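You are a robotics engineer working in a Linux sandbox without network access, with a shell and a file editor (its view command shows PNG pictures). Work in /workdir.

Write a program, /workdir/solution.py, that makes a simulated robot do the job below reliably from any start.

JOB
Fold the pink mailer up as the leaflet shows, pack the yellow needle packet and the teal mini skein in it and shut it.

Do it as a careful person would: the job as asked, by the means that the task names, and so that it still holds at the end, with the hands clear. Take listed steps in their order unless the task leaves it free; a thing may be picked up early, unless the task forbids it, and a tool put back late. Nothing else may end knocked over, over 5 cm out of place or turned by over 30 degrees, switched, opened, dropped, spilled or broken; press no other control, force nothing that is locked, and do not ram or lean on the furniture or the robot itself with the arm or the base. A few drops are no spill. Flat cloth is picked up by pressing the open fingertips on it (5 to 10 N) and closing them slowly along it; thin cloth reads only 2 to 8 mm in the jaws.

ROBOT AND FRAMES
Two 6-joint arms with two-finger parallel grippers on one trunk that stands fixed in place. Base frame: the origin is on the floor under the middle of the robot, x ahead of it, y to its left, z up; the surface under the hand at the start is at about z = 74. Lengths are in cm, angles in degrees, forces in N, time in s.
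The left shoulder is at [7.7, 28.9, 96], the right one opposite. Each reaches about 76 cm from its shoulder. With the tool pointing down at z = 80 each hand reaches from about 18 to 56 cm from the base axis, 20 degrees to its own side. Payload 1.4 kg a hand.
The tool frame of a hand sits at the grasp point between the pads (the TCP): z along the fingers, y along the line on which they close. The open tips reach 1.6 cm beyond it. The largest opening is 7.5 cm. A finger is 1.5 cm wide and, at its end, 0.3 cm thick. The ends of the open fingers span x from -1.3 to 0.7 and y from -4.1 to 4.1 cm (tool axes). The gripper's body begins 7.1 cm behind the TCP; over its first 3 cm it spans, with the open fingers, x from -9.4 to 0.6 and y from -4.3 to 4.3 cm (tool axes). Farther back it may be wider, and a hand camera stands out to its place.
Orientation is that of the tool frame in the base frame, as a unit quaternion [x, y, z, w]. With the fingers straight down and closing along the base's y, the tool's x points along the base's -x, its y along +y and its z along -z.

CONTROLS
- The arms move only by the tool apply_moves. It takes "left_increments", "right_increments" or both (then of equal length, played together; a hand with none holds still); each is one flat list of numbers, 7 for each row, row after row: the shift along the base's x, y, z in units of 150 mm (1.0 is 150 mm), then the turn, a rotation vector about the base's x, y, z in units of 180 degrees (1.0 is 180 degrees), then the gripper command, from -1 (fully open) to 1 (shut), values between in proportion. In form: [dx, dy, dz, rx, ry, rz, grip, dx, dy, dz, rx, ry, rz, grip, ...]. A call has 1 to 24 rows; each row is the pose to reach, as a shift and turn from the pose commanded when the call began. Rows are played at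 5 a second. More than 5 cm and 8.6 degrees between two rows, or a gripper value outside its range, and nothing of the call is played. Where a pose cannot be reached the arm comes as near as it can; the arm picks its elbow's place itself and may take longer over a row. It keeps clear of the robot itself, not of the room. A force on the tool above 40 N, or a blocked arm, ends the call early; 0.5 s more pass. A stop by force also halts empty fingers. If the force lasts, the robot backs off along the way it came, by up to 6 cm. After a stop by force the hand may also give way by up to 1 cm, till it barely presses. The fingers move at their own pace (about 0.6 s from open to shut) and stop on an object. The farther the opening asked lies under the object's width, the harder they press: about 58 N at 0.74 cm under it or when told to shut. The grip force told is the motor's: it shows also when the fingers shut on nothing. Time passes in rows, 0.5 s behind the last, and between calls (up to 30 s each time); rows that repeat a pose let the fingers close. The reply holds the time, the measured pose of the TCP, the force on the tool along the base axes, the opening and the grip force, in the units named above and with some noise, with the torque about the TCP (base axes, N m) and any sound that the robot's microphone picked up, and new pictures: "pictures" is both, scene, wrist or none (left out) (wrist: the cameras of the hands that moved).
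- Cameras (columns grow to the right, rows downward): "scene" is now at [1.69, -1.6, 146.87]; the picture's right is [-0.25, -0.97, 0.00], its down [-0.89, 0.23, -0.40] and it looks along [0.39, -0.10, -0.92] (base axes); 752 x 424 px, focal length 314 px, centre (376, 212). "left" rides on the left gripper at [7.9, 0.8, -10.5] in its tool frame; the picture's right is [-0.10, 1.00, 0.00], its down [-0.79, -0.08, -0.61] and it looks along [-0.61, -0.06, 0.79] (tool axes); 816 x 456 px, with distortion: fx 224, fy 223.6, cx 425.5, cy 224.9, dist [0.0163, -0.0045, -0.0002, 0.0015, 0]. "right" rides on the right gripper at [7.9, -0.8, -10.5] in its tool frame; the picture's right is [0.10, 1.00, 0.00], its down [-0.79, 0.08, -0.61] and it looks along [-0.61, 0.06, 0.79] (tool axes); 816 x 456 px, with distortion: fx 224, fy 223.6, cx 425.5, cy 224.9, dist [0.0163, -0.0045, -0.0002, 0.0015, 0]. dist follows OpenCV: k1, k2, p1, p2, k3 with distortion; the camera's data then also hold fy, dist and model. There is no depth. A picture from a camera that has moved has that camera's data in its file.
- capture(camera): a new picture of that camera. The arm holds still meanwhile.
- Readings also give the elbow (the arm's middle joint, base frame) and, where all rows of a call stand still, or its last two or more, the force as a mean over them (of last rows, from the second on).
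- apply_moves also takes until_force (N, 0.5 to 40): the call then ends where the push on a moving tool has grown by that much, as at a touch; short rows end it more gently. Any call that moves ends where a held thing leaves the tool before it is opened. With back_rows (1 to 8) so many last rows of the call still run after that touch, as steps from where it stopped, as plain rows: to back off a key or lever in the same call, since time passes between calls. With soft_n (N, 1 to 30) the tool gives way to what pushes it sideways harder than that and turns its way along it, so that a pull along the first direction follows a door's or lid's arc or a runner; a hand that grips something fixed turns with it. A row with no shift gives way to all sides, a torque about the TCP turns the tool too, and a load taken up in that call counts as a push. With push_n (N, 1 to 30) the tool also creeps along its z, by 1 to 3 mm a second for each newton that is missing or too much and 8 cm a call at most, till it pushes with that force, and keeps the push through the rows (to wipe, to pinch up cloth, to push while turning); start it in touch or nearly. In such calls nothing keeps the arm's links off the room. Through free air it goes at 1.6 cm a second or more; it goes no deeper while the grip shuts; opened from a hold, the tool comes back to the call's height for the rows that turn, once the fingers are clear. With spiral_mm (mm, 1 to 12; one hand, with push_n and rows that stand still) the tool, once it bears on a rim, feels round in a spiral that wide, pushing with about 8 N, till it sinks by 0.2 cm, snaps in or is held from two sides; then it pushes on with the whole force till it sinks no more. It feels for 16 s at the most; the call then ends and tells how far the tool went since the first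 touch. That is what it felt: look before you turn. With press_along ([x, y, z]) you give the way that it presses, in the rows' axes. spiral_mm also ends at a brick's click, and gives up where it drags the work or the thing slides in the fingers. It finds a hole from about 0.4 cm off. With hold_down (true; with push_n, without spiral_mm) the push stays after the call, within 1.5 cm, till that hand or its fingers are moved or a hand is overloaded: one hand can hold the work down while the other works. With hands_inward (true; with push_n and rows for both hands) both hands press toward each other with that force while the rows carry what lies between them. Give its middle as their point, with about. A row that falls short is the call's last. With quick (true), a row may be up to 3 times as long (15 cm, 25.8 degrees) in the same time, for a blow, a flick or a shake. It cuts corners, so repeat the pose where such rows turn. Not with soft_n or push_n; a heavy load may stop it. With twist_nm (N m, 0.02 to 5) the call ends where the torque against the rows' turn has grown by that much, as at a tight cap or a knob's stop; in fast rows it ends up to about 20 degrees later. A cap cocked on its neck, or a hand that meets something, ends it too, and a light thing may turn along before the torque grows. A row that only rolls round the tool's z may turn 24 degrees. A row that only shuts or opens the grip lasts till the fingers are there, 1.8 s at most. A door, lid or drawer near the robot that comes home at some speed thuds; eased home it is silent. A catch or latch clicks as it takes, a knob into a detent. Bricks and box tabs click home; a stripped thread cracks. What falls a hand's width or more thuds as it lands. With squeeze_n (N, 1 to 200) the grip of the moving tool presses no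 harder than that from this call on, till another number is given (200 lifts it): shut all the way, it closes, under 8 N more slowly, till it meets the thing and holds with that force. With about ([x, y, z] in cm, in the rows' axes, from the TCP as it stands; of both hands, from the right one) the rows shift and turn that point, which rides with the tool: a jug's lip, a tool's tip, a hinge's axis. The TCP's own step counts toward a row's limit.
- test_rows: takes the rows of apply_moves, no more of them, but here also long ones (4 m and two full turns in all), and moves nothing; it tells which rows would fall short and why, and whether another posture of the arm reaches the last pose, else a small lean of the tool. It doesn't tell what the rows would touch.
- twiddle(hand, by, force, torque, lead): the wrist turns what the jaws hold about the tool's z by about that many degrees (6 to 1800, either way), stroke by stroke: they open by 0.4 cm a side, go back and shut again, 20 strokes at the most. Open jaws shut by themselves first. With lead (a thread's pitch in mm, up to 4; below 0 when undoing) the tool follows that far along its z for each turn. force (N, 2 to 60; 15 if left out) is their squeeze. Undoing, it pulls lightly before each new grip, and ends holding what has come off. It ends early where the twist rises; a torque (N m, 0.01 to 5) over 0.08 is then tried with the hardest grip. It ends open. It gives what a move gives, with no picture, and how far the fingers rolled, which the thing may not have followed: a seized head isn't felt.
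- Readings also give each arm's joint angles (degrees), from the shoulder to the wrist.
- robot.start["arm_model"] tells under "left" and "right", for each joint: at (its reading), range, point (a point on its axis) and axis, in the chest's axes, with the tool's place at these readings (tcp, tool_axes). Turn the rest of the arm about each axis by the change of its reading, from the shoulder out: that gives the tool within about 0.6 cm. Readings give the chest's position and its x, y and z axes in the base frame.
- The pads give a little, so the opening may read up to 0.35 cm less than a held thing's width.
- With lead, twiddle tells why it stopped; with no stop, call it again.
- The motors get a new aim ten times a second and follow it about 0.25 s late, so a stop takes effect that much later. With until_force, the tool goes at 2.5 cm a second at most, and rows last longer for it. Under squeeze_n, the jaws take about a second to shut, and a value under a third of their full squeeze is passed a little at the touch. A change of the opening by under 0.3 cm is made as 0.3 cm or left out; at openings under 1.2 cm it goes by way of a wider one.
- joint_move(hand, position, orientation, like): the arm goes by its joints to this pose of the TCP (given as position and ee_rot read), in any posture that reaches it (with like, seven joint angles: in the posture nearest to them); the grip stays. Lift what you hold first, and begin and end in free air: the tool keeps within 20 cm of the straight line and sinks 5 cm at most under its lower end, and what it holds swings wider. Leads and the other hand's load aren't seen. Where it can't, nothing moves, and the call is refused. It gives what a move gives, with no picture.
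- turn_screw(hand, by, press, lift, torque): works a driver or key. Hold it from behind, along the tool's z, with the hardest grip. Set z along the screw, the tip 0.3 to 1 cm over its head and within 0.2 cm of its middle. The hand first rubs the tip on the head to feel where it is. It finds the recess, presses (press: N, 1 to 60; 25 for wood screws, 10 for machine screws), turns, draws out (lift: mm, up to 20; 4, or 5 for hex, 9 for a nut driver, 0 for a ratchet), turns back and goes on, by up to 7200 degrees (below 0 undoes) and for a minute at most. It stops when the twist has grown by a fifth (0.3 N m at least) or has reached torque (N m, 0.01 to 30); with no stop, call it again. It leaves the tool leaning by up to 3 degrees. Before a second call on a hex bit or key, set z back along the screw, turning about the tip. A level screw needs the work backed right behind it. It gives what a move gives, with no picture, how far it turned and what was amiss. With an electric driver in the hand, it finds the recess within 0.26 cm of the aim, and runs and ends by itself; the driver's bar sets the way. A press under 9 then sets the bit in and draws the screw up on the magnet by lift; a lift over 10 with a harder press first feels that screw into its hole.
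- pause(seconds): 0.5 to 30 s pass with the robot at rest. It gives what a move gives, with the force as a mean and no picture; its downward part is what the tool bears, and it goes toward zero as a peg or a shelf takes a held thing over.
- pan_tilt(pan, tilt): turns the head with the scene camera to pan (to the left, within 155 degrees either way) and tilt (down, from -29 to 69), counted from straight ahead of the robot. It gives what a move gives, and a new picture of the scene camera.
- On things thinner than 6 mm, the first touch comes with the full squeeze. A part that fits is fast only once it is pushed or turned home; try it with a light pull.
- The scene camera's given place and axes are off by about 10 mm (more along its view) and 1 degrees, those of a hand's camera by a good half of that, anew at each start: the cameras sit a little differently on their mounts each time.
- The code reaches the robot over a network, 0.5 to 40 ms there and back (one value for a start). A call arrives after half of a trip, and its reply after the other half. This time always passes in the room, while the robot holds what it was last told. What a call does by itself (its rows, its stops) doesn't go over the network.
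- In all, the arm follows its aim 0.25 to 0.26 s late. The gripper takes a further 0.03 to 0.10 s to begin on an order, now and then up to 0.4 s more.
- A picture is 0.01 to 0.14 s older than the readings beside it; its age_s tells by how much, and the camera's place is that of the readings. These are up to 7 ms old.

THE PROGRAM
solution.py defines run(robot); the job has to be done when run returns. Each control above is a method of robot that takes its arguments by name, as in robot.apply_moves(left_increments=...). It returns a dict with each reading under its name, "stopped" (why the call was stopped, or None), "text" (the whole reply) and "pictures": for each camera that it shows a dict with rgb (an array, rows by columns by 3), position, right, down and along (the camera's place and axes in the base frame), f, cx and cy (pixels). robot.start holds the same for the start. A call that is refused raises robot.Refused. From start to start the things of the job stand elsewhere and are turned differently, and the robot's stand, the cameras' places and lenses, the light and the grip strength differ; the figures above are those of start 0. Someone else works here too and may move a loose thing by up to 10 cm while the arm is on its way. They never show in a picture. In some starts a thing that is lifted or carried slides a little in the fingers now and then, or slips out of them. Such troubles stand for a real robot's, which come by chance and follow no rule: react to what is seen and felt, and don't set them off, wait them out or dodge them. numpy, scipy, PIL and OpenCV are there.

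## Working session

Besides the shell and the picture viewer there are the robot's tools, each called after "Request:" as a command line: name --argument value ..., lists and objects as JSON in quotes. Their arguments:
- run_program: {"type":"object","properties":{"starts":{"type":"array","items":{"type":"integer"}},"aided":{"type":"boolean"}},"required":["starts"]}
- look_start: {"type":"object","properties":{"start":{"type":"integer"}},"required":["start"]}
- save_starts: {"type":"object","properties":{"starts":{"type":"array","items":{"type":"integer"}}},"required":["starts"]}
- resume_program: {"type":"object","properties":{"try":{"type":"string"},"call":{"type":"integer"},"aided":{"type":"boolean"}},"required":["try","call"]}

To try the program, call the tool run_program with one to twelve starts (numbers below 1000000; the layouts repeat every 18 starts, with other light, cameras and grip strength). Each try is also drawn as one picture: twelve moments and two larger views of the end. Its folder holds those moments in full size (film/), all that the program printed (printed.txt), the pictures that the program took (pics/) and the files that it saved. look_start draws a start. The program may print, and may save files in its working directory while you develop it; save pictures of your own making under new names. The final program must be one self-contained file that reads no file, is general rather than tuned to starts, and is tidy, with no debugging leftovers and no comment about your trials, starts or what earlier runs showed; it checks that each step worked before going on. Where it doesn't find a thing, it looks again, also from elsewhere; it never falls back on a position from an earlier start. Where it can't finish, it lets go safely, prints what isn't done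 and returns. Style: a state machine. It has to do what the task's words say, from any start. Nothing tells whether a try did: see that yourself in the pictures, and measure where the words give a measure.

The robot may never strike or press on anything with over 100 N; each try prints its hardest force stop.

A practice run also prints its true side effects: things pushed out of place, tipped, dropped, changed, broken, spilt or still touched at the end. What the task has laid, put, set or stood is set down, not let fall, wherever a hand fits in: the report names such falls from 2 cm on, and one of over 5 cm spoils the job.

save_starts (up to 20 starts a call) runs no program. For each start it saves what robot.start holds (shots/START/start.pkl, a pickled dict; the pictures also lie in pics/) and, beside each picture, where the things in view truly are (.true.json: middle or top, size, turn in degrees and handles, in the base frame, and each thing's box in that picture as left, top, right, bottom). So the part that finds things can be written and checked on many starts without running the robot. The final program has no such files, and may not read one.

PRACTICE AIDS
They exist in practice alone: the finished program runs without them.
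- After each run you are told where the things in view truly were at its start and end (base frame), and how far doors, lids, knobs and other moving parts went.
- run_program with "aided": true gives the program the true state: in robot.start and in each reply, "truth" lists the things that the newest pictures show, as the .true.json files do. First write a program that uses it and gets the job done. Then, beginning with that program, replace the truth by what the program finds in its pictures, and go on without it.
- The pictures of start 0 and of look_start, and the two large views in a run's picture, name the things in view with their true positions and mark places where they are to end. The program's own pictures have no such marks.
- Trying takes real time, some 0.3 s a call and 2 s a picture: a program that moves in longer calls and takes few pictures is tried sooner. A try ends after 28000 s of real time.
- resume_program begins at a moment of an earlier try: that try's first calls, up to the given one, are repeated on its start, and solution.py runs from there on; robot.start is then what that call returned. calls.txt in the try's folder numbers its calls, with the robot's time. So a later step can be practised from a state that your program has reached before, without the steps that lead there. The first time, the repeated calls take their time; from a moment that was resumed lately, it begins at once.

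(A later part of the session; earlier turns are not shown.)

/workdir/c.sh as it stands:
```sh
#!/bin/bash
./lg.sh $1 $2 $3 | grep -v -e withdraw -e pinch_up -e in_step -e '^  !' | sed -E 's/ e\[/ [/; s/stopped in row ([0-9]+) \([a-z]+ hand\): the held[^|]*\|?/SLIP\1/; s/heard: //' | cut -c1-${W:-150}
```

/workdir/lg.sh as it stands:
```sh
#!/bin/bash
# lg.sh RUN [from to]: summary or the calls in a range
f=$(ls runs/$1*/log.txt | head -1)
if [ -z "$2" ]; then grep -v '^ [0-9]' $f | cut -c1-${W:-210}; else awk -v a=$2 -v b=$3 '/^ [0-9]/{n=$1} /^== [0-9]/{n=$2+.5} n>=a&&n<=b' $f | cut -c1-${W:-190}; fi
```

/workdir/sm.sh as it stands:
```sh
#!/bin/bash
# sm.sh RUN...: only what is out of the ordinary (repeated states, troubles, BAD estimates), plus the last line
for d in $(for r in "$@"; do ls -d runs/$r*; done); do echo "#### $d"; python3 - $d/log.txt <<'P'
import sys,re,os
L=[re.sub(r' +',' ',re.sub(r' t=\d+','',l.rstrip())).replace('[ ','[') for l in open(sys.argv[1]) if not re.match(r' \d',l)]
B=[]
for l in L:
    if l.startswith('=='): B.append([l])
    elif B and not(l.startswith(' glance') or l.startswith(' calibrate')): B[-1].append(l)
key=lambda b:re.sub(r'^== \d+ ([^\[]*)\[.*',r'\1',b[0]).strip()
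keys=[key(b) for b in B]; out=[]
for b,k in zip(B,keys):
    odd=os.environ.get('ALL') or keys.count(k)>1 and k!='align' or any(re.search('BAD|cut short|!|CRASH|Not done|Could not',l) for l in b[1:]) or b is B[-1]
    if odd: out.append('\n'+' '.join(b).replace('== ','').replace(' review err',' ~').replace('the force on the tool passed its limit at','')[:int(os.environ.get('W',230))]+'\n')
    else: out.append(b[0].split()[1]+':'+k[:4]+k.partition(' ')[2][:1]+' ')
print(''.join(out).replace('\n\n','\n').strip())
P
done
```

Request:
run_program --starts '[55,56,57,58,59,60,61,62]' --aided true

```text
start 55: the program ran to its end; ended at 878 s after 422 calls; force stops 0; side effects: none; picture: runs/110_start55/film.png
truly, at the start (base frame, cm): pink mailer middle [26.3, -0.5, 74.1], turned -117.0 degrees; yellow needle packet middle [25.5, -37.2, 74.8], turned 64.0 degrees; pink mailer inside top [26.7, -0.7, 74.3], turned -117.0 degrees; teal mini skein middle [29.9, 27.1, 75.7], turned -49.0 degrees; pink mailer left outer wall middle [32.0, 10.6, 74.1], turned to -0.0 degrees (shut 90.0, open 0.0); pink mailer right lid wing middle [37.6, -18.1, 74.1], turned to 0.0 degrees (shut 90.0, open 0.0); pink mailer left wall top middle [33.6, 13.7, 74.1], turned to 0.0 degrees (shut 90.0, open 0.0); pink mailer right back ear middle [29.0, -14.9, 74.1], turned to 0.0 degrees (shut 90.0, open 0.0); pink mailer left inner wall middle [35.2, 16.8, 74.1], turned to 0.0 degrees (shut 90.0, open 0.0); pink mailer left front ear middle [23.7, 13.9, 74.1], turned to -0.0 degrees (shut 90.0, open 0.0); pink mailer left back ear middle [39.6, 5.8, 74.1], turned to 0.0 degrees (shut 90.0, open 0.0); pink mailer lid middle [42.3, -8.7, 74.1], turned to -0.0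 degrees (shut 90.0, open 0.0); pink mailer back wall middle [34.4, -4.6, 74.1], turned to -0.0 degrees (shut 90.0, open 0.0); pink mailer front wall middle [18.3, 3.6, 74.1], turned to 0.0 degrees (shut 90.0, open 0.0); pink mailer tuck flap middle [49.9, -12.5, 74.1], turned to -0.0 degrees (shut 90.0, open 0.0); pink mailer right outer wall middle [20.6, -11.6, 74.1], turned to -0.0 degrees (shut 90.0, open 0.0)
truly, at the end (base frame, cm): pink mailer middle [36.3, 0.1, 74.1], turned -89.0 degrees; yellow needle packet middle [17.7, -42.3, 74.8], turned 65.0 degrees; pink mailer inside top [36.7, 0.1, 74.3], turned -89.0 degrees; teal mini skein middle [36.8, 37.7, 75.7], turned -2.0 degrees; pink mailer left wall top middle [36.2, 9.1, 80.4], turned to 90.4 degrees (shut 90.0, open 0.0); pink mailer right lid wing middle [42.4, -10.3, 86.3], turned to 15.8 degrees (shut 90.0, open 0.0); pink mailer right wall top middle [36.4, -8.9, 80.4], turned to 90.5 degrees (shut 90.0, open 0.0); pink mailer left lid wing middle [42.8, 10.7, 86.2], turned to 0.1 degrees (shut 90.0, open 0.0); pink mailer left outer wall middle [36.2, 9.5, 77.3], turned to 89.6 degrees (shut 90.0, open 0.0); pink mailer right outer wall middle [36.4, -9.2, 77.3], turned to 89.6 degrees (shut 90.0, open 0.0); pink mailer left inner wall middle [36.2, 8.8, 77.3], turned to 88.9 degrees (shut 90.0, open 0.0); pink mailer right inner wall middle [36.4, -8.5, 77.3], turned to 88.9 degrees (shut 90.0, open 0.0); pink mailer tuck flap middle [41.4, 0.2, 93.4], turned to 63.3 degrees (shut 90.0, open 0.0); pink mailer lid middle [42.9, 0.2, 86.1], turned to -8.7 degrees (shut 90.0, open 0.0); pink mailer front wall middle [30.4, 0.0, 77.3], turned to 90.2 degrees (shut 90.0, open 0.0); pink mailer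 back wall middle [42.1, 0.2, 77.3], turned to 90.7 degrees (shut 90.0, open 0.0)
truly, parts that move: pink mailer left outer wall turns from 90 (shut) to 0 (open) degrees: -0 at the start, -0.2 to 90.3 on the way, 89.6 at the end; pink mailer right lid wing turns from 90 (shut) to 0 (open) degrees: 0 at the start, 0 to 32.5 on the way, 15.8 at the end; pink mailer left wall top turns from 90 (shut) to 0 (open) degrees: 0 at the start, -1 to 98.1 on the way, 90.4 at the end; pink mailer right back ear turns from 90 (shut) to 0 (open) degrees: 0 at the start, -9.7 to 140.1 on the way, 89.5 at the end; pink mailer left inner wall turns from 90 (shut) to 0 (open) degrees: 0 at the start, -0.1 to 109.2 on the way, 88.9 at the end; pink mailer left front ear turns from 90 (shut) to 0 (open) degrees: -0 at the start, -10.2 to 145.4 on the way, 89.5 at the end; pink mailer left back ear turns from 90 (shut) to 0 (open) degrees: 0 at the start, -1.1 to 140 on the way, 89.5 at the end; pink mailer lid turns from 90 (shut) to 0 (open) degrees: -0 at the start, -26 to 2.9 on the way, -8.7 at the end
park packet was cut short: the packet is not in the jaws
park packet was cut short: right hand out of reach, approached as far as the arm can: row 9 (row 9: the arm would mee
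park packet was cut short: right hand out of reach, approached as far as the arm can: row 9 (row 9: the arm would mee
park packet was cut short: right hand out of reach, approached as far as the arm can: row 10 (row 10: the arm would m
park packet was cut short: right hand out of reach, approached as far as the arm can: row 10 (row 10: the arm would m
Gave up at the step park packet - not done: packing the skein, packing the packet, shutting the lid

start 56: the program ran to its end; ended at 1052 s after 511 calls; force stops 0; side effects: none; picture: runs/110_start56/film.png
truly, at the start (base frame, cm): pink mailer middle [41.0, -11.4, 74.1], turned 11.0 degrees; yellow needle packet middle [42.4, -32.3, 74.8], turned 80.0 degrees; pink mailer inside top [40.9, -11.0, 74.3], turned 11.0 degrees; teal mini skein middle [51.5, 20.5, 75.7], turned -47.0 degrees; pink mailer left front ear middle [31.3, -22.4, 74.1], turned to -0.0 degrees (shut 90.0, open 0.0); pink mailer front wall middle [42.7, -20.3, 74.1], turned to 0.0 degrees (shut 90.0, open 0.0); pink mailer left outer wall middle [28.7, -13.8, 74.1], turned to -0.0 degrees (shut 90.0, open 0.0); pink mailer left wall top middle [25.3, -14.5, 74.1], turned to 0.0 degrees (shut 90.0, open 0.0); pink mailer left inner wall middle [21.9, -15.1, 74.1], turned to 0.0 degrees (shut 90.0, open 0.0); pink mailer right front ear middle [54.1, -17.9, 74.1], turned to -0.0 degrees (shut 90.0, open 0.0); pink mailer left back ear middle [27.8, -4.9, 74.1], turned to 0.0 degrees (shut 90.0, open 0.0); pink mailer tuck flap middle [35.9, 14.6, 74.1], turned to -0.0 degrees (shut 90.0, open 0.0); pink mailer back wall middle [39.2, -2.5, 74.1], turned to -0.0 degrees (shut 90.0, open 0.0); pink mailer right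 outer wall middle [53.2, -9.0, 74.1], turned to -0.0 degrees (shut 90.0, open 0.0); pink mailer right wall top middle [56.6, -8.3, 74.1], turned to 0.0 degrees (shut 90.0, open 0.0); pink mailer right back ear middle [50.6, -0.4, 74.1], turned to 0.0 degrees (shut 90.0, open 0.0)
truly, at the end (base frame, cm): pink mailer right wall top middle [34.7, -8.3, 80.5], turned to 89.7 degrees (shut 90.0, open 0.0); pink mailer left wall top middle [35.2, 9.8, 80.5], turned to 90.0 degrees (shut 90.0, open 0.0); pink mailer right outer wall middle [34.7, -8.6, 77.3], turned to 89.6 degrees (shut 90.0, open 0.0); pink mailer left outer wall middle [35.2, 10.1, 77.3], turned to 89.6 degrees (shut 90.0, open 0.0); pink mailer right inner wall middle [34.7, -7.9, 77.4], turned to 89.7 degrees (shut 90.0, open 0.0); pink mailer right lid wing middle [34.9, -7.3, 77.9], turned to 92.9 degrees (shut 90.0, open 0.0); pink mailer left inner wall middle [35.2, 9.4, 77.4], turned to 89.4 degrees (shut 90.0, open 0.0); pink mailer left lid wing middle [35.3, 8.8, 77.9], turned to 92.2 degrees (shut 90.0, open 0.0); pink mailer lid middle [35.0, 0.7, 80.2], turned to 91.5 degrees (shut 90.0, open 0.0); pink mailer front wall middle [29.0, 0.9, 77.3], turned to 89.4 degrees (shut 90.0, open 0.0); pink mailer tuck flap middle [29.3, 0.9, 77.2], turned to 88.1 degrees (shut 90.0, open 0.0); pink mailer back wall middle [40.8, 0.6, 77.3], turned to 90.8 degrees (shut 90.0, open 0.0)
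truly, parts that move: pink mailer left front ear turns from 90 (shut) to 0 (open) degrees: -0 at the start, -13.1 to 139.7 on the way, 89.5 at the end; pink mailer front wall turns from 90 (shut) to 0 (open) degrees: 0 at the start, 0 to 141.2 on the way, 89.4 at the end; pink mailer left outer wall turns from 90 (shut) to 0 (open) degrees: -0 at the start, -0.5 to 90 on the way, 89.6 at the end; pink mailer left wall top turns from 90 (shut) to 0 (open) degrees: 0 at the start, -2.5 to 98.2 on the way, 90 at the end; pink mailer left inner wall turns from 90 (shut) to 0 (open) degrees: 0 at the start, -0.1 to 111.1 on the way, 89.4 at the end; pink mailer right front ear turns from 90 (shut) to 0 (open) degrees: -0 at the start, -13.1 to 144.6 on the way, 89.5 at the end; pink mailer left back ear turns from 90 (shut) to 0 (open) degrees: 0 at the start, -1 to 138.4 on the way, 89.5 at the end; pink mailer tuck flap turns from 90 (shut) to 0 (open) degrees: -0 at the start, -3.3 to 126.6 on the way, 88.1 at the end
park packet was cut short: the packet is not in the jaws
Done: the mailer is folded, packed and shut.

start 57: the program ran to its end; ended at 1039 s after 487 calls; force stops 0; side effects: none; picture: runs/110_start57/film.png
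truly, at the start (base frame, cm): pink mailer middle [33.8, 5.9, 74.1], turned -65.0 degrees; yellow needle packet middle [36.6, -28.6, 74.8], turned 156.0 degrees; pink mailer inside top [34.2, 6.1, 74.3], turned -65.0 degrees; teal mini skein middle [24.3, 29.6, 75.7], turned 22.0 degrees; pink mailer right front ear middle [30.7, -8.4, 74.1], turned to -0.0 degrees (shut 90.0, open 0.0); pink mailer right outer wall middle [39.1, -5.4, 74.1], turned to -0.0 degrees (shut 90.0, open 0.0); pink mailer right wall top middle [40.6, -8.6, 74.1], turned to 0.0 degrees (shut 90.0, open 0.0); pink mailer right inner wall middle [42.0, -11.7, 74.1], turned to 0.0 degrees (shut 90.0, open 0.0); pink mailer front wall middle [25.6, 2.1, 74.1], turned to 0.0 degrees (shut 90.0, open 0.0); pink mailer left outer wall middle [28.5, 17.2, 74.1], turned to -0.0 degrees (shut 90.0, open 0.0); pink mailer left wall top middle [27.0, 20.4, 74.1], turned to 0.0 degrees (shut 90.0, open 0.0); pink mailer left inner wall middle [25.5, 23.5, 74.1], turned to 0.0 degrees (shut 90.0, open 0.0); pink mailer left back ear middle [36.9, 20.2, 74.1], turned to 0.0 degrees (shut 90.0, open 0.0); pink mailer left front ear middle [20.8, 12.6, 74.1], turned to -0.0 degrees (shut 90.0, open 0.0); pink mailer right back ear middle [46.8, -0.8, 74.1], turned to 0.0 degrees (shut 90.0, open 0.0); pink mailer back wall middle [42.0, 9.8, 74.1], turned to -0.0 degrees (shut 90.0, open 0.0)
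truly, at the end (base frame, cm): pink mailer right wall top middle [33.7, -8.9, 80.5], turned to 88.9 degrees (shut 90.0, open 0.0); pink mailer left wall top middle [34.6, 9.1, 80.4], turned to 90.5 degrees (shut 90.0, open 0.0); pink mailer right outer wall middle [33.7, -9.2, 77.3], turned to 89.6 degrees (shut 90.0, open 0.0); pink mailer left outer wall middle [34.6, 9.5, 77.3], turned to 89.6 degrees (shut 90.0, open 0.0); pink mailer right inner wall middle [33.7, -8.5, 77.4], turned to 90.4 degrees (shut 90.0, open 0.0); pink mailer right lid wing middle [33.8, -7.9, 77.9], turned to 94.5 degrees (shut 90.0, open 0.0); pink mailer left inner wall middle [34.5, 8.7, 77.3], turned to 88.8 degrees (shut 90.0, open 0.0); pink mailer left lid wing middle [34.6, 8.1, 77.9], turned to 94.6 degrees (shut 90.0, open 0.0); pink mailer lid middle [34.2, 0.1, 80.2], turned to 91.1 degrees (shut 90.0, open 0.0); pink mailer front wall middle [28.2, 0.4, 77.3], turned to 89.2 degrees (shut 90.0, open 0.0); pink mailer tuck flap middle [28.5, 0.4, 77.2], turned to 88.5 degrees (shut 90.0, open 0.0); pink mailer back wall middle [40.0, -0.2, 77.3], turned to 91.2 degrees (shut 90.0, open 0.0)
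truly, parts that move: pink mailer right front ear turns from 90 (shut) to 0 (open) degrees: -0 at the start, -9.6 to 144.8 on the way, 89.5 at the end; pink mailer right outer wall turns from 90 (shut) to 0 (open) degrees: -0 at the start, -0.2 to 91.3 on the way, 89.6 at the end; pink mailer right wall top turns from 90 (shut) to 0 (open) degrees: 0 at the start, -1.1 to 90.2 on the way, 88.9 at the end; pink mailer right inner wall turns from 90 (shut) to 0 (open) degrees: 0 at the start, 0 to 112.8 on the way, 90.4 at the end; pink mailer front wall turns from 90 (shut) to 0 (open) degrees: 0 at the start, 0 to 139.5 on the way, 89.2 at the end; pink mailer left outer wall turns from 90 (shut) to 0 (open) degrees: -0 at the start, -0.2 to 90.2 on the way, 89.6 at the end; pink mailer left wall top turns from 90 (shut) to 0 (open) degrees: 0 at the start, -1.3 to 99 on the way, 90.5 at the end; pink mailer left inner wall turns from 90 (shut) to 0 (open) degrees: 0 at the start, 0 to 110.6 on the way, 88.8 at the end
park packet was cut short: the packet is not in the jaws
Done: the mailer is folded, packed and shut.

start 58: the program ran to its end; ended at 1127 s after 531 calls; force stops 0; side effects: none; picture: runs/110_start58/film.png
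truly, at the start (base frame, cm): pink mailer middle [29.6, 8.3, 74.1], turned -76.0 degrees; yellow needle packet middle [27.3, -31.0, 74.8], turned -89.0 degrees; pink mailer inside top [30.0, 8.4, 74.3], turned -76.0 degrees; teal mini skein middle [34.8, 32.9, 75.7], turned 11.0 degrees; pink mailer right front ear middle [23.7, -5.0, 74.1], turned to -0.0 degrees (shut 90.0, open 0.0); pink mailer right outer wall middle [32.6, -3.8, 74.1], turned to -0.0 degrees (shut 90.0, open 0.0); pink mailer right wall top middle [33.4, -7.2, 74.1], turned to 0.0 degrees (shut 90.0, open 0.0); pink mailer right inner wall middle [34.2, -10.5, 74.1], turned to 0.0 degrees (shut 90.0, open 0.0); pink mailer front wall middle [20.8, 6.2, 74.1], turned to 0.0 degrees (shut 90.0, open 0.0); pink mailer right back ear middle [41.0, -0.8, 74.1], turned to 0.0 degrees (shut 90.0, open 0.0); pink mailer back wall middle [38.4, 10.5, 74.1], turned to -0.0 degrees (shut 90.0, open 0.0); pink mailer left front ear middle [18.2, 17.5, 74.1], turned to -0.0 degrees (shut 90.0, open 0.0); pink mailer right lid wing middle [49.6, 2.3, 74.1], turned to 0.0 degrees (shut 90.0, open 0.0); pink mailer left outer wall middle [26.7, 20.5, 74.1], turned to -0.0 degrees (shut 90.0, open 0.0); pink mailer lid middle [47.1, 12.6, 74.1], turned to -0.0 degrees (shut 90.0, open 0.0); pink mailer left back ear middle [35.5, 21.7, 74.1], turned to 0.0 degrees (shut 90.0, open 0.0)
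truly, at the end (base frame, cm): pink mailer right wall top middle [34.5, -8.8, 80.5], turned to 89.3 degrees (shut 90.0, open 0.0); pink mailer left wall top middle [35.4, 9.2, 80.4], turned to 94.4 degrees (shut 90.0, open 0.0); pink mailer right outer wall middle [34.5, -9.1, 77.3], turned to 89.6 degrees (shut 90.0, open 0.0); pink mailer right inner wall middle [34.5, -8.4, 77.4], turned to 90.0 degrees (shut 90.0, open 0.0); pink mailer right lid wing middle [34.6, -7.8, 77.9], turned to 94.9 degrees (shut 90.0, open 0.0); pink mailer left outer wall middle [35.4, 9.5, 77.3], turned to 89.6 degrees (shut 90.0, open 0.0); pink mailer left lid wing middle [35.4, 8.2, 77.9], turned to 93.6 degrees (shut 90.0, open 0.0); pink mailer left inner wall middle [35.4, 8.8, 77.3], turned to 84.9 degrees (shut 90.0, open 0.0); pink mailer lid middle [35.0, 0.2, 80.2], turned to 91.1 degrees (shut 90.0, open 0.0); pink mailer front wall middle [29.0, 0.5, 77.3], turned to 89.2 degrees (shut 90.0, open 0.0); pink mailer tuck flap middle [29.3, 0.5, 77.2], turned to 88.5 degrees (shut 90.0, open 0.0); pink mailer back wall middle [40.8, -0.1, 77.3], turned to 91.2 degrees (shut 90.0, open 0.0); mailer leaflet middle [71.7, 3.7, 87.3], turned -100.0 degrees
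truly, parts that move: pink mailer right front ear turns from 90 (shut) to 0 (open) degrees: -0 at the start, -16.9 to 142.2 on the way, 89.5 at the end; pink mailer right outer wall turns from 90 (shut) to 0 (open) degrees: -0 at the start, -0.2 to 90.6 on the way, 89.6 at the end; pink mailer right wall top turns from 90 (shut) to 0 (open) degrees: 0 at the start, -1 to 91.3 on the way, 89.3 at the end; pink mailer right inner wall turns from 90 (shut) to 0 (open) degrees: 0 at the start, 0 to 113.2 on the way, 90 at the end; pink mailer front wall turns from 90 (shut) to 0 (open) degrees: 0 at the start, 0 to 142.4 on the way, 89.2 at the end; pink mailer right back ear turns from 90 (shut) to 0 (open) degrees: 0 at the start, -9.9 to 140.4 on the way, 89.5 at the end; pink mailer back wall turns from 90 (shut) to 0 (open) degrees: -0 at the start, -0.1 to 141.7 on the way, 91.2 at the end; pink mailer left front ear turns from 90 (shut) to 0 (open) degrees: -0 at the start, -16.9 to 143.1 on the way, 89.5 at the end
shut was cut short: the lid does not go down
Done: the mailer is folded, packed and shut.

start 59: the program ran to its end; ended at 1015 s after 479 calls; force stops 0; side effects: none; picture: runs/110_start59/film.png
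truly, at the start (base frame, cm): pink mailer middle [42.8, 6.5, 74.1], turned -79.0 degrees; yellow needle packet middle [42.2, -33.4, 74.8], turned -81.0 degrees; pink mailer inside top [43.2, 6.5, 74.3], turned -79.0 degrees; teal mini skein middle [39.0, 33.6, 75.7], turned -26.0 degrees; pink mailer left front ear middle [31.9, 16.2, 74.1], turned to -0.0 degrees (shut 90.0, open 0.0); pink mailer left outer wall middle [40.5, 18.8, 74.1], turned to -0.0 degrees (shut 90.0, open 0.0); pink mailer left wall top middle [39.8, 22.2, 74.1], turned to 0.0 degrees (shut 90.0, open 0.0); pink mailer right front ear middle [36.2, -6.6, 74.1], turned to -0.0 degrees (shut 90.0, open 0.0); pink mailer left inner wall middle [39.2, 25.5, 74.1], turned to 0.0 degrees (shut 90.0, open 0.0); pink mailer front wall middle [34.0, 4.8, 74.1], turned to 0.0 degrees (shut 90.0, open 0.0); pink mailer left back ear middle [49.4, 19.6, 74.1], turned to 0.0 degrees (shut 90.0, open 0.0); pink mailer right wall top middle [45.8, -9.2, 74.1], turned to 0.0 degrees (shut 90.0, open 0.0); pink mailer right inner wall middle [46.5, -12.6, 74.1], turned to 0.0 degrees (shut 90.0, open 0.0); pink mailer right outer wall middle [45.2, -5.8, 74.1], turned to -0.0 degrees (shut 90.0, open 0.0); pink mailer back wall middle [51.7, 8.2, 74.1], turned to -0.0 degrees (shut 90.0, open 0.0); pink mailer left lid wing middle [58.6, 20.2, 74.1], turned to 0.0 degrees (shut 90.0, open 0.0)
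truly, at the end (base frame, cm): pink mailer right wall top middle [35.6, -9.5, 80.5], turned to 90.2 degrees (shut 90.0, open 0.0); pink mailer left wall top middle [36.1, 8.5, 80.5], turned to 90.2 degrees (shut 90.0, open 0.0); pink mailer right outer wall middle [35.6, -9.9, 77.3], turned to 89.6 degrees (shut 90.0, open 0.0); pink mailer right lid wing middle [35.7, -8.7, 77.9], turned to 89.9 degrees (shut 90.0, open 0.0); pink mailer right inner wall middle [35.6, -9.2, 77.3], turned to 89.1 degrees (shut 90.0, open 0.0); pink mailer left outer wall middle [36.1, 8.8, 77.3], turned to 89.6 degrees (shut 90.0, open 0.0); pink mailer left lid wing middle [36.2, 7.6, 77.9], turned to 91.7 degrees (shut 90.0, open 0.0); pink mailer left inner wall middle [36.1, 8.1, 77.3], turned to 89.1 degrees (shut 90.0, open 0.0); pink mailer lid middle [35.9, -0.5, 80.2], turned to 91.5 degrees (shut 90.0, open 0.0); pink mailer front wall middle [29.9, -0.4, 77.3], turned to 89.4 degrees (shut 90.0, open 0.0); pink mailer tuck flap middle [30.2, -0.4, 77.2], turned to 88.1 degrees (shut 90.0, open 0.0)
truly, parts that move: pink mailer left front ear turns from 90 (shut) to 0 (open) degrees: -0 at the start, -11 to 142.4 on the way, 89.5 at the end; pink mailer left outer wall turns from 90 (shut) to 0 (open) degrees: -0 at the start, -0.3 to 90.4 on the way, 89.6 at the end; pink mailer left wall top turns from 90 (shut) to 0 (open) degrees: 0 at the start, -0.4 to 99 on the way, 90.2 at the end; pink mailer right front ear turns from 90 (shut) to 0 (open) degrees: -0 at the start, -11 to 143.8 on the way, 89.5 at the end; pink mailer left inner wall turns from 90 (shut) to 0 (open) degrees: 0 at the start, 0 to 111 on the way, 89.1 at the end; pink mailer front wall turns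 from 90 (shut) to 0 (open) degrees: 0 at the start, 0 to 140.2 on the way, 89.4 at the end; pink mailer left back ear turns from 90 (shut) to 0 (open) degrees: 0 at the start, -1.2 to 139.5 on the way, 89.5 at the end; pink mailer right wall top turns from 90 (shut) to 0 (open) degrees: 0 at the start, -0.2 to 91 on the way, 90.2 at the end
Done: the mailer is folded, packed and shut.

start 60: the program ran to its end; ended at 988 s after 467 calls; force stops 0; side effects: none; picture: runs/110_start60/film.png
truly, at the start (base frame, cm): pink mailer middle [42.3, -0.2, 74.1], turned -72.0 degrees; yellow needle packet middle [32.3, -41.0, 74.8], turned -42.0 degrees; pink mailer inside top [42.7, -0.1, 74.3], turned -72.0 degrees; teal mini skein middle [47.6, 26.1, 75.7], turned -33.0 degrees; pink mailer right front ear middle [37.4, -14.0, 74.1], turned to -0.0 degrees (shut 90.0, open 0.0); pink mailer right wall top middle [47.3, -15.4, 74.1], turned to 0.0 degrees (shut 90.0, open 0.0); pink mailer right outer wall middle [46.2, -12.1, 74.1], turned to -0.0 degrees (shut 90.0, open 0.0); pink mailer right inner wall middle [48.3, -18.7, 74.1], turned to 0.0 degrees (shut 90.0, open 0.0); pink mailer front wall middle [33.8, -3.0, 74.1], turned to 0.0 degrees (shut 90.0, open 0.0); pink mailer left front ear middle [30.3, 8.1, 74.1], turned to -0.0 degrees (shut 90.0, open 0.0); pink mailer right back ear middle [54.4, -8.5, 74.1], turned to 0.0 degrees (shut 90.0, open 0.0); pink mailer left wall top middle [37.4, 15.0, 74.1], turned to 0.0 degrees (shut 90.0, open 0.0); pink mailer left outer wall middle [38.5, 11.7, 74.1], turned to -0.0 degrees (shut 90.0, open 0.0); pink mailer left inner wall middle [36.4, 18.3, 74.1], turned to 0.0 degrees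 (shut 90.0, open 0.0); pink mailer back wall middle [51.0, 2.6, 74.1], turned to -0.0 degrees (shut 90.0, open 0.0); pink mailer left back ear middle [47.3, 13.6, 74.1], turned to 0.0 degrees (shut 90.0, open 0.0)
truly, at the end (base frame, cm): pink mailer right wall top middle [36.4, -8.9, 80.5], turned to 89.7 degrees (shut 90.0, open 0.0); pink mailer left wall top middle [36.6, 9.1, 80.4], turned to 90.7 degrees (shut 90.0, open 0.0); pink mailer right outer wall middle [36.4, -9.2, 77.3], turned to 89.6 degrees (shut 90.0, open 0.0); pink mailer left outer wall middle [36.6, 9.5, 77.3], turned to 89.6 degrees (shut 90.0, open 0.0); pink mailer right inner wall middle [36.4, -8.5, 77.4], turned to 89.7 degrees (shut 90.0, open 0.0); pink mailer right lid wing middle [36.5, -7.9, 77.9], turned to 94.4 degrees (shut 90.0, open 0.0); pink mailer left inner wall middle [36.6, 8.8, 77.3], turned to 88.7 degrees (shut 90.0, open 0.0); pink mailer left lid wing middle [36.7, 8.2, 77.9], turned to 93.6 degrees (shut 90.0, open 0.0); pink mailer lid middle [36.5, 0.1, 80.2], turned to 91.2 degrees (shut 90.0, open 0.0); pink mailer front wall middle [30.6, 0.2, 77.3], turned to 89.3 degrees (shut 90.0, open 0.0); pink mailer tuck flap middle [30.9, 0.2, 77.2], turned to 88.4 degrees (shut 90.0, open 0.0); pink mailer back wall middle [42.3, 0.1, 77.3], turned to 91.1 degrees (shut 90.0, open 0.0)
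truly, parts that move: pink mailer right front ear turns from 90 (shut) to 0 (open) degrees: -0 at the start, -16.9 to 144.9 on the way, 89.5 at the end; pink mailer right wall top turns from 90 (shut) to 0 (open) degrees: 0 at the start, -1.2 to 91.3 on the way, 89.7 at the end; pink mailer right outer wall turns from 90 (shut) to 0 (open) degrees: -0 at the start, -0.2 to 90.1 on the way, 89.6 at the end; pink mailer right inner wall turns from 90 (shut) to 0 (open) degrees: 0 at the start, 0 to 111.9 on the way, 89.7 at the end; pink mailer front wall turns from 90 (shut) to 0 (open) degrees: 0 at the start, 0 to 142.4 on the way, 89.3 at the end; pink mailer left front ear turns from 90 (shut) to 0 (open) degrees: -0 at the start, -16.9 to 142.3 on the way, 89.5 at the end; pink mailer right back ear turns from 90 (shut) to 0 (open) degrees: 0 at the start, -12.9 to 141.6 on the way, 89.5 at the end; pink mailer left wall top turns from 90 (shut) to 0 (open) degrees: 0 at the start, -1.2 to 98.3 on the way, 90.7 at the end
Done: the mailer is folded, packed and shut.

start 61: the program ran to its end; ended at 1110 s after 537 calls; force stops 0; side effects: none; picture: runs/110_start61/film.png
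truly, at the start (base frame, cm): pink mailer middle [40.5, -11.2, 74.1], turned -17.0 degrees; yellow needle packet middle [40.0, -31.7, 74.8], turned 141.0 degrees; pink mailer inside top [40.6, -10.8, 74.3], turned -17.0 degrees; teal mini skein middle [43.9, 28.1, 75.7], turned 6.0 degrees; pink mailer left lid wing middle [35.5, 9.1, 74.1], turned to 0.0 degrees (shut 90.0, open 0.0); pink mailer left back ear middle [31.9, 0.7, 74.1], turned to 0.0 degrees (shut 90.0, open 0.0); pink mailer left inner wall middle [21.9, -5.7, 74.1], turned to 0.0 degrees (shut 90.0, open 0.0); pink mailer left wall top middle [25.1, -6.6, 74.1], turned to 0.0 degrees (shut 90.0, open 0.0); pink mailer left outer wall middle [28.5, -7.6, 74.1], turned to -0.0 degrees (shut 90.0, open 0.0); pink mailer lid middle [45.6, 6.0, 74.1], turned to -0.0 degrees (shut 90.0, open 0.0); pink mailer back wall middle [43.1, -2.5, 74.1], turned to -0.0 degrees (shut 90.0, open 0.0); pink mailer tuck flap middle [48.0, 14.2, 74.1], turned to -0.0 degrees (shut 90.0, open 0.0); pink mailer left front ear middle [26.8, -16.4, 74.1], turned to -0.0 degrees (shut 90.0, open 0.0); pink mailer right lid wing middle [55.7, 3.1, 74.1], turned to 0.0 degrees (shut 90.0, open 0.0); pink mailer front wall middle [37.9, -19.8, 74.1], turned to 0.0 degrees (shut 90.0, open 0.0); pink mailer right back ear middle [54.1, -6.0, 74.1], turned to 0.0 degrees (shut 90.0, open 0.0)
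truly, at the end (base frame, cm): pink mailer right wall top middle [36.4, -9.0, 80.5], turned to 89.4 degrees (shut 90.0, open 0.0); pink mailer left wall top middle [36.1, 9.0, 80.4], turned to 90.6 degrees (shut 90.0, open 0.0); pink mailer right outer wall middle [36.4, -9.4, 77.3], turned to 89.6 degrees (shut 90.0, open 0.0); pink mailer left outer wall middle [36.1, 9.3, 77.3], turned to 89.6 degrees (shut 90.0, open 0.0); pink mailer right inner wall middle [36.4, -8.7, 77.4], turned to 89.9 degrees (shut 90.0, open 0.0); pink mailer right lid wing middle [36.4, -8.1, 77.9], turned to 93.6 degrees (shut 90.0, open 0.0); pink mailer left inner wall middle [36.1, 8.6, 77.3], turned to 88.7 degrees (shut 90.0, open 0.0); pink mailer left lid wing middle [36.2, 8.0, 77.9], turned to 93.6 degrees (shut 90.0, open 0.0); pink mailer lid middle [36.3, 0.0, 80.2], turned to 91.2 degrees (shut 90.0, open 0.0); pink mailer front wall middle [30.3, -0.1, 77.3], turned to 89.3 degrees (shut 90.0, open 0.0); pink mailer tuck flap middle [30.6, -0.1, 77.2], turned to 88.4 degrees (shut 90.0, open 0.0); pink mailer back wall middle [42.1, 0.1, 77.3], turned to 91.1 degrees (shut 90.0, open 0.0)
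truly, parts that move: pink mailer left lid wing turns from 90 (shut) to 0 (open) degrees: 0 at the start, 0 to 159.2 on the way, 93.6 at the end; pink mailer left back ear turns from 90 (shut) to 0 (open) degrees: 0 at the start, -1.1 to 138.7 on the way, 89.5 at the end; pink mailer left inner wall turns from 90 (shut) to 0 (open) degrees: 0 at the start, 0 to 109.6 on the way, 88.7 at the end; pink mailer left wall top turns from 90 (shut) to 0 (open) degrees: 0 at the start, -1.2 to 98.2 on the way, 90.6 at the end; pink mailer left outer wall turns from 90 (shut) to 0 (open) degrees: -0 at the start, -0.3 to 90.3 on the way, 89.6 at the end; pink mailer lid turns from 90 (shut) to 0 (open) degrees: -0 at the start, -27.4 to 91.2 on the way, 91.2 at the end; pink mailer back wall turns from 90 (shut) to 0 (open) degrees: -0 at the start, -0.1 to 141.3 on the way, 91.1 at the end; pink mailer tuck flap turns from 90 (shut) to 0 (open) degrees: -0 at the start, -2.7 to 124.3 on the way, 88.4 at the end
Done: the mailer is folded, packed and shut.

start 62: the program ran to its end; ended at 1150 s after 545 calls; force stops 0; side effects: none; picture: runs/110_start62/film.png
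truly, at the start (base frame, cm): pink mailer middle [37.1, -2.2, 74.1], turned -121.0 degrees; yellow needle packet middle [47.2, -37.4, 74.8], turned 99.0 degrees; pink mailer inside top [37.4, -2.5, 74.3], turned -121.0 degrees; teal mini skein middle [35.7, 25.6, 75.7], turned -24.0 degrees; pink mailer right back ear middle [38.6, -16.8, 74.1], turned to 0.0 degrees (shut 90.0, open 0.0); pink mailer right outer wall middle [30.6, -12.9, 74.1], turned to -0.0 degrees (shut 90.0, open 0.0); pink mailer right lid wing middle [47.0, -20.6, 74.1], turned to 0.0 degrees (shut 90.0, open 0.0); pink mailer right wall top middle [28.7, -15.9, 74.1], turned to 0.0 degrees (shut 90.0, open 0.0); pink mailer right inner wall middle [27.0, -18.8, 74.1], turned to 0.0 degrees (shut 90.0, open 0.0); pink mailer left front ear middle [35.5, 12.3, 74.1], turned to -0.0 degrees (shut 90.0, open 0.0); pink mailer back wall middle [44.8, -7.0, 74.1], turned to -0.0 degrees (shut 90.0, open 0.0); pink mailer front wall middle [29.3, 2.4, 74.1], turned to 0.0 degrees (shut 90.0, open 0.0); pink mailer lid middle [52.4, -11.6, 74.1], turned to -0.0 degrees (shut 90.0, open 0.0); pink mailer left outer wall middle [43.6, 8.4, 74.1], turned to -0.0 degrees (shut 90.0, open 0.0); pink mailer left wall top middle [45.4, 11.4, 74.1], turned to 0.0 degrees (shut 90.0, open 0.0); pink mailer right front ear middle [23.4, -7.5, 74.1], turned to -0.0 degrees (shut 90.0, open 0.0)
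truly, at the end (base frame, cm): pink mailer right wall top middle [33.7, -8.8, 80.5], turned to 88.2 degrees (shut 90.0, open 0.0); pink mailer left wall top middle [33.7, 9.3, 80.4], turned to 94.1 degrees (shut 90.0, open 0.0); pink mailer right outer wall middle [33.7, -9.1, 77.3], turned to 89.6 degrees (shut 90.0, open 0.0); pink mailer right inner wall middle [33.7, -8.4, 77.4], turned to 91.1 degrees (shut 90.0, open 0.0); pink mailer right lid wing middle [33.7, -7.7, 77.9], turned to 94.8 degrees (shut 90.0, open 0.0); pink mailer left outer wall middle [33.7, 9.6, 77.3], turned to 89.6 degrees (shut 90.0, open 0.0); pink mailer left inner wall middle [33.7, 8.9, 77.3], turned to 85.2 degrees (shut 90.0, open 0.0); pink mailer left lid wing middle [33.7, 8.3, 77.9], turned to 93.6 degrees (shut 90.0, open 0.0); pink mailer lid middle [33.7, 0.3, 80.2], turned to 91.1 degrees (shut 90.0, open 0.0); pink mailer front wall middle [27.7, 0.3, 77.3], turned to 89.2 degrees (shut 90.0, open 0.0); pink mailer tuck flap middle [28.0, 0.3, 77.2], turned to 88.5 degrees (shut 90.0, open 0.0); pink mailer back wall middle [39.5, 0.3, 77.3], turned to 91.2 degrees (shut 90.0, open 0.0)
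truly, parts that move: pink mailer right back ear turns from 90 (shut) to 0 (open) degrees: 0 at the start, -10.5 to 137.9 on the way, 89.5 at the end; pink mailer right outer wall turns from 90 (shut) to 0 (open) degrees: -0 at the start, -0.2 to 90 on the way, 89.6 at the end; pink mailer right lid wing turns from 90 (shut) to 0 (open) degrees: 0 at the start, 0 to 158.9 on the way, 94.8 at the end; pink mailer right wall top turns from 90 (shut) to 0 (open) degrees: 0 at the start, -1 to 90.4 on the way, 88.2 at the end; pink mailer right inner wall turns from 90 (shut) to 0 (open) degrees: 0 at the start, 0 to 113.2 on the way, 91.1 at the end; pink mailer left front ear turns from 90 (shut) to 0 (open) degrees: -0 at the start, -10.5 to 142.2 on the way, 89.5 at the end; pink mailer back wall turns from 90 (shut) to 0 (open) degrees: -0 at the start, -0.1 to 141.4 on the way, 91.2 at the end; pink mailer front wall turns from 90 (shut) to 0 (open) degrees: 0 at the start, 0 to 139.9 on the way, 89.2 at the end
shut was cut short: the lid does not go down
Done: the mailer is folded, packed and shut.
```

```bash
cd /workdir; for s in 58 62; do n=$(grep -m1 '^== [0-9]* shut' runs/110_start$s/log.txt | cut -d' ' -f2); ./c.sh 110_start$s $n $((n+11)); done; for s in 56 57 59 60 61; do n=$(grep -m1 '^== [0-9]* shut' runs/110_start$s/log.txt | cut -d' ' -f2); ./c.sh 110_start$s $n $((n+8)) | head -6; done; grep -a '  !' runs/110_start55/log.txt | cut -c1-300; ./sm.sh 110_start55 110_start61
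```

```text
== 454 shut [ 36.2   0.6 -89. ] front=90 back=89 lid=-10 flap=62 RW=95 LW=94 t=957
 455 shut:13 R[-0.1 4.9 22.8] [-0.1 0.3 -0.2] f[0 -3 -1] w7.2 
 glance err[ 0.2 -0.1 0.3] 
 458 shut:15 R[0.1 2.3 17.7] [0.1 0. -0. ] f[2 -2 2] w6.9 back=90 lid=0 flap=99 
 459 shut:16 R[0. -2.3 13. ] [0. 1.9 6.8] f[-1 2 3] w5.1 [35.3 0.7 -89. ] lid=21 flap=124 
 460 shut:16 R[-0.1 -3. 9.9] [-0.1 1.2 3.8] f[1 -1 2] w4.6 [33.5 0.8 -88. ] lid=20 flap=128 SLIP16
 461 shut:16 L[-19. -4.7 14.1] [-0. -0. 0.1] f[1 -1 0] w7.5 R[-0.4 -3.3 7.2] e[-0.4 1. 1. ] f[-1 -2 9] w4.7 [34.3 1.1 -87. ] lid=43 
 462 shut:20 R[-0. -2.6 19.7] [-0. -0.2 -0.6] f[1 -2 0] w7.5 [34.7 0.9 -85. ] t2 lid=12 flap=56 
 463 shut:20 R[0.1 -2.5 20.1] [0.1 -0.1 -0.2] f[1 -2 0] w7.5 [34.7 0.9 -85. ] t2 
shut was cut short: the lid does not go down
 464 back_off:5 L[-20.9 -5.2 21.6] [-0.1 0.3 -0.1] f[1 -1 -2] w7.5 lid=14 flap=59 
 465 back_off:5 R[2.8 2.4 25.8] [-0.4 0.4 -0.1] f[0 -4 -1] w7.5 
== 468 shut [ 35.4   0.6 -90. ] front=90 back=89 lid=-5 flap=59 RW=95 LW=93 t=978
 469 shut:13 R[-0.3 4.3 22.8] [-0.3 0.7 -0.2] f[0 -2 0] w7.2 
 BAD glance err[ 2. 0.6 -2.3] 
 474 shut:15 R[0.2 1.2 17.2] [0.2 -0.2 -0.2] f[1 0 4] w6.9 lid=4 flap=105 
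 475 shut:16 R[0.1 -2.2 12.8] [0.1 2. 6.6] f[1 2 3] w5.2 [35.1 0.7 -90. ] back=91 lid=20 flap=127 
 476 shut:16 R[-0.3 -3.3 7.4] [-0.3 0.9 1.2] f[1 -1 8] w4.6 [34.5 1.1 -90. ] lid=44 flap=132 
 477 shut:16 R[-0.3 -3.3 7. ] [-0.3 0.9 0.9] f[3 -3 8] w4.6 lid=47 
 478 shut:20 R[-0. -2.4 19.7] [-0. -0. -0.6] f[0 -3 -1] w7.5 [33.1 1. -83. ] t9 lid=13 flap=57 
 479 shut:20 R[0. -2.3 20.3] [0. 0.1 -0. ] f[1 -3 -1] w7.5 [33.1 1. -83. ] t9 flap=59 
shut was cut short: the lid does not go down
== 494 shut [ 35.8   0.9 -89. ] front=90 back=89 lid=-6 flap=62 RW=93 LW=92 t=1007
 495 shut:13 R[0. 3.9 22.9] [0. 0.2 0. ] f[1 -1 0] w6.9 
 glance err[ 0.6 -0.6 -0.4] 
 498 shut:15 R[0.2 1.2 17.2] [0.2 -0.3 -0.2] f[0 -2 2] w6.9 lid=2 flap=101 
 499 shut:16 R[0. -2.7 12.5] [0. 1.5 6.3] f[0 1 5] w4.9 [35.5 0.9 -89. ] back=91 lid=30 flap=121 
 500 shut:16 R[0.2 -4.6 5.9] [0.2 -0.4 -0.3] f[-1 -1 3] w4.6 [35.4 0.9 -90. ] lid=71 flap=127 
== 469 shut [ 35.7   0.2 -90. ] front=90 back=89 lid=-6 flap=61 RW=95 LW=95 t=992
 470 shut:13 R[0. 4.1 23. ] [0. 0.3 0.1] f[1 -1 0] w7.2 
 glance err[ 1.2 -0.1 -0.1] 
 473 shut:15 R[0.1 1.6 17.4] [0.1 0. -0. ] f[1 -2 1] w7.2 lid=1 flap=99 
 474 shut:16 R[0.1 -2.3 12.9] [0.1 2. 6.7] f[0 1 4] w4.9 [34.9 0.2 -90. ] back=91 lid=21 flap=126 
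 475 shut:16 R[0.1 -4.4 6.4] [0.1 -0.2 0.2] f[1 -1 4] w4.6 lid=63 flap=135 
== 458 shut [ 36.3  -0.3 -89. ] front=90 back=89 lid=-5 flap=61 RW=90 LW=92 t=965
 459 shut:13 R[-0. 3.8 22.8] [-0. 0.1 -0.1] f[1 -2 -1] w7.2 
 glance err[0.2 0.5 0.1] 
 462 shut:15 R[0.2 1.1 17.3] [0.2 -0.4 -0.1] f[0 -2 1] w7.2 lid=3 flap=98 
 463 shut:16 R[0.1 -3. 12.3] [0.1 1.2 6.1] f[0 1 5] w4.8 back=91 lid=34 flap=119 
 464 shut:16 R[-0. -4.3 6. ] [-0. -0.1 -0.2] f[0 -1 1] w4.6 [36.7 0. -90. ] lid=72 flap=122 SLIP20
== 446 shut [ 36.8   0.4 -89. ] front=90 back=89 lid=-3 flap=58 RW=94 LW=94 t=939
 447 shut:13 R[-0.2 3.6 22.8] [-0.2 0.4 -0.1] f[1 -3 0] w7.2 
 glance err[ 0. -0.3 -0.6] 
 450 shut:15 R[-0. 0.6 17. ] [-0. -0.4 -0.2] f[1 -1 1] w7.2 lid=5 flap=99 
 451 shut:16 R[0. -2.9 12.5] [0. 1.3 6.3] f[0 0 4] w5.0 back=91 lid=32 flap=116 
 452 shut:16 R[0.1 -4.2 9.2] [0.1 0.1 3. ] f[1 -1 2] w4.6 lid=52 flap=122 SLIP14
== 520 shut [ 36.8   0.2 -87. ] front=90 back=89 lid=-2 flap=54 RW=94 LW=94 t=1064
 521 shut:13 R[-0.2 3.4 23.3] [-0.2 0.6 0.2] f[1 -3 -1] w7.2 
 glance err[ 0.5 -0.6 -0.7] 
 524 shut:15 R[0.1 0.3 16.9] [0.1 -0.3 -0.1] f[0 2 2] w6.9 lid=7 flap=100 
 525 shut:16 R[0.1 -2.9 12.4] [0.1 1.4 6.2] f[0 0 4] w4.8 [36.4 0.2 -87. ] back=91 lid=31 flap=121 
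 526 shut:16 R[0.3 -4.7 5.6] [0.3 -0.5 -0.5] f[1 -2 7] w4.5 lid=74 flap=124 
  ! 379 take:6 right hand out of reach, approached as far as the arm can: row 9 (row 9: the arm would meet the robot's body; short by 0.9 cm and 2.0 degrees)
  ! 390 take:6 right hand out of reach, approached as far as the arm can: row 9 (row 9: the arm would meet the robot's body; short by 1.8 cm and 4.0 degrees)
  ! 401 take:6 right hand out of reach, approached as far as the arm can: row 10 (row 10: the arm would meet the robot's body; short by 1.6 cm and 4.0 degrees)
  ! 412 take:6 right hand out of reach, approached as far as the arm can: row 10 (row 10: the arm would meet the robot's body; short by 1.3 cm and 3.0 degrees)
#### runs/110_start55
0:expl 5:cali 49:parks 65:alig 
78 lift_back [30.8 -0.2 -90. ]   BAD ~[-0. 0.2 -0. ] RW=22/16
108:set_ 125:rais 160:foldr 186:foldl 212:squa 224:liftr 242:rollr 286:liftl 302:rolll 341:bend 
365 park packet [36.3 0.1 -89. ] front=90 back=91 lid=-9 flap=63 RW=16 park packet was cut short: the packet is not in the jaws  ~[0.3 0.2 -0.4]
378 park packet [36.3 0.1 -89. ] front=90 back=91 lid=-9 flap=63 RW=16  ! 379 take:6 right hand out of reach, approached as far as the arm can: row 9 (row 9: the arm would meet the robot's body; short by 0.9 cm and 2.0 degrees) pa
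389 park packet [36.3 0.1 -89. ] front=90 back=91 lid=-9 flap=63 RW=16  ! 390 take:6 right hand out of reach, approached as far as the arm can: row 9 (row 9: the arm would meet the robot's body; short by 1.8 cm and 4.0 degrees) pa
400 park packet [36.3 0.1 -89. ] front=90 back=91 lid=-9 flap=63 RW=16  ! 401 take:6 right hand out of reach, approached as far as the arm can: row 10 (row 10: the arm would meet the robot's body; short by 1.6 cm and 4.0 degrees) 
411 park packet [36.3 0.1 -89. ] front=90 back=91 lid=-9 flap=63 RW=16  ! 412 take:6 right hand out of reach, approached as far as the arm can: row 10 (row 10: the arm would meet the robot's body; short by 1.3 cm and 3.0 degrees) 
end 422 [36.3 0.1 -89. ] base=0 front=90 back=91 lid=-9 flap=63 RFE=90 RBE=90 RO=90 RT=90 RI=89 RW=16 LFE=90 LBE=90 LO=90 LT=90 LI=89 LW=0 cpu=20
#### runs/110_start61
0:expl 5:cali 49:parks 65:parkp 81:alig 94:alig 107:alig 120:lift 150:set_ 167:rais 202:foldr 228:foldl 253:squa 265:liftr 281:rollr 315:liftl 333:rolll 371:bend 
395 bend_wing right [36.1 1. -89. ] front=90 back=91 lid=-9 flap=64 RW=16  BAD ~[0.4 -0.6 -1.2] RW=101/94
417 bend_wing left [36.1 0.9 -89. ] front=90 back=89 lid=-12 flap=64 RW=94  BAD glance err[0.3 -0.7 -1. ] RW=102/94  BAD glance err[0.2 -0.4 -1. ] RW=102/94  BAD ~[0.4 -0.7 -1.2] RW=100/94
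441 bend_wing left [35.6 1.1 -86. ] front=90 back=91 flap=63 RW=94 LW=23  BAD glance err[0.3 -0.7 -0.9] RW=100/94  BAD glance err[0.2 -0.6 -0.3] RW=100/94  BAD ~[0.4 -0.7 -0.3] RW=98/94 LW=104/96
467 pack skein [36. 0.4 -91. ] front=91 back=89 lid=-2 flap=63 RW=94 LW=96  BAD glance err[0.4 -0.7 -0.2] RW=98/94 LW=104/96  ~[0.4 -0.6 -0.4]
486:shif3 501:packp 520:shut 
end 537 [36.2 0. -89. ] base=0 front=89 back=91 lid=91 flap=88 RFE=90 RBE=90 RO=90 RT=89 RI=90 RW=94 LFE=90 LBE=90 LO=90 LT=91 LI=89 LW=94 cpu=25
```

```bash
cd /workdir; sed -n '/^class Belief/,/def frame/p' lib2.py | head -90; sed -n '/def fit_silhouette/,/def choose/p' lib2.py
```

```text
class Belief:
    """Kalman estimate of the arms' joint offsets, the cameras' mounts, and the mailer's pose and fold angles."""

    OFFSETS = {'left': slice(0, 6), 'right': slice(6, 12)}
    MOUNT = {'left': slice(12, 18), 'right': slice(18, 24), 'scene': slice(24, 30)}
    SHIFT = {'left': slice(30, 33), 'right': slice(33, 36)}
    POSE, ANGLES = slice(36, 42), slice(42, 42 + len(PANELS))
    BACKLASH = np.array([.1, .12, .1, .15, .2, .3])

    def __init__(self):
        self.x = np.zeros(self.ANGLES.stop)
        self.x[self.POSE] = [40, 0, TABLE, 0, 0, -90]
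        spread = ([1.2, 1, 1, 3, 3, 3] * 2 + [.5] * 12 + [1, 1, 1.5, 1, 1, 1]
                  + [.5] * 6 + [20, 20, .05, .05, .05, 90] + [.02] * len(PANELS))
        link = np.eye(len(self.x))
        for side, s in SIGN.items():
            p, _, points, axes = chain(side, inverse(side, np.array([35, 10 * s, 85.]), DOWN))
            link[self.SHIFT[side], self.OFFSETS[side]] = -np.radians(np.cross(axes, p - points)).T
        self.cov = link @ np.diag(np.square(spread)) @ link.T

    def reset(self, k, value, spread):
        self.x[k], self.cov[k, :], self.cov[:, k] = value, 0, 0
        self.cov[k, k] = spread ** 2

    def expect(self, panel, angle, spread):
        self.reset(self.ANGLES.start + PANEL[panel], angle, spread)

    def place(self, x, y, yaw, spread, spread_yaw):
        for k, value, s in ((0, x, spread), (1, y, spread), (5, yaw, spread_yaw)):
            self.reset(self.POSE.start + k, value, s)

    def loosen(self, spread, spread_yaw):
        for k, s in ((0, spread), (1, spread), (5, spread_yaw)):
            self.cov[self.POSE.start + k, self.POSE.start + k] += s ** 2

    def unsettle(self, spread):
        """Allows for a small change in the panels that have been bent and are not locked."""
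        for k in range(self.ANGLES.start, self.ANGLES.stop):
            if self.cov[k, k] > .01:
                self.cov[k, k] += spread ** 2

    def angle(self, panel):
        return self.x[self.ANGLES][PANEL[panel]]

    def spread(self, panel):
        return np.sqrt(np.diag(self.cov)[self.ANGLES][PANEL[panel]])

    def frame(self, x=None):
    def fit_silhouette(self, views, outcome):
        """Takes on an outcome (panel: angle) and adjusts it and the pose to the views; tells how well it fits."""
        cameras, middle = [self.camera(view) for view in views], self.frame()[0]
        expected, free = self.x.copy(), [self.ANGLES.start + PANEL[panel] for panel in outcome]
        expected[free] = list(outcome.values())

        def score(x):
            polygons = self.polygons(x)
            return (sum(view.support('card', polygons, *camera, middle) for view, camera in zip(views, cameras))
                    - .15 * np.sum(abs(x - expected)[free]))

        units = np.eye(len(expected))[[*(self.POSE.start + np.array([0, 1, 5])), *free]]
        value, x = climb(score, expected, units * np.c_[[.25, .25, 1] + [3] * len(free)])
        self.place(*x[self.POSE][[0, 1, 5]], .5, 1.5)
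        for panel in outcome:
            self.expect(panel, x[self.ANGLES][PANEL[panel]], 4)
        return value

    def choose(self, views, outcomes):
```

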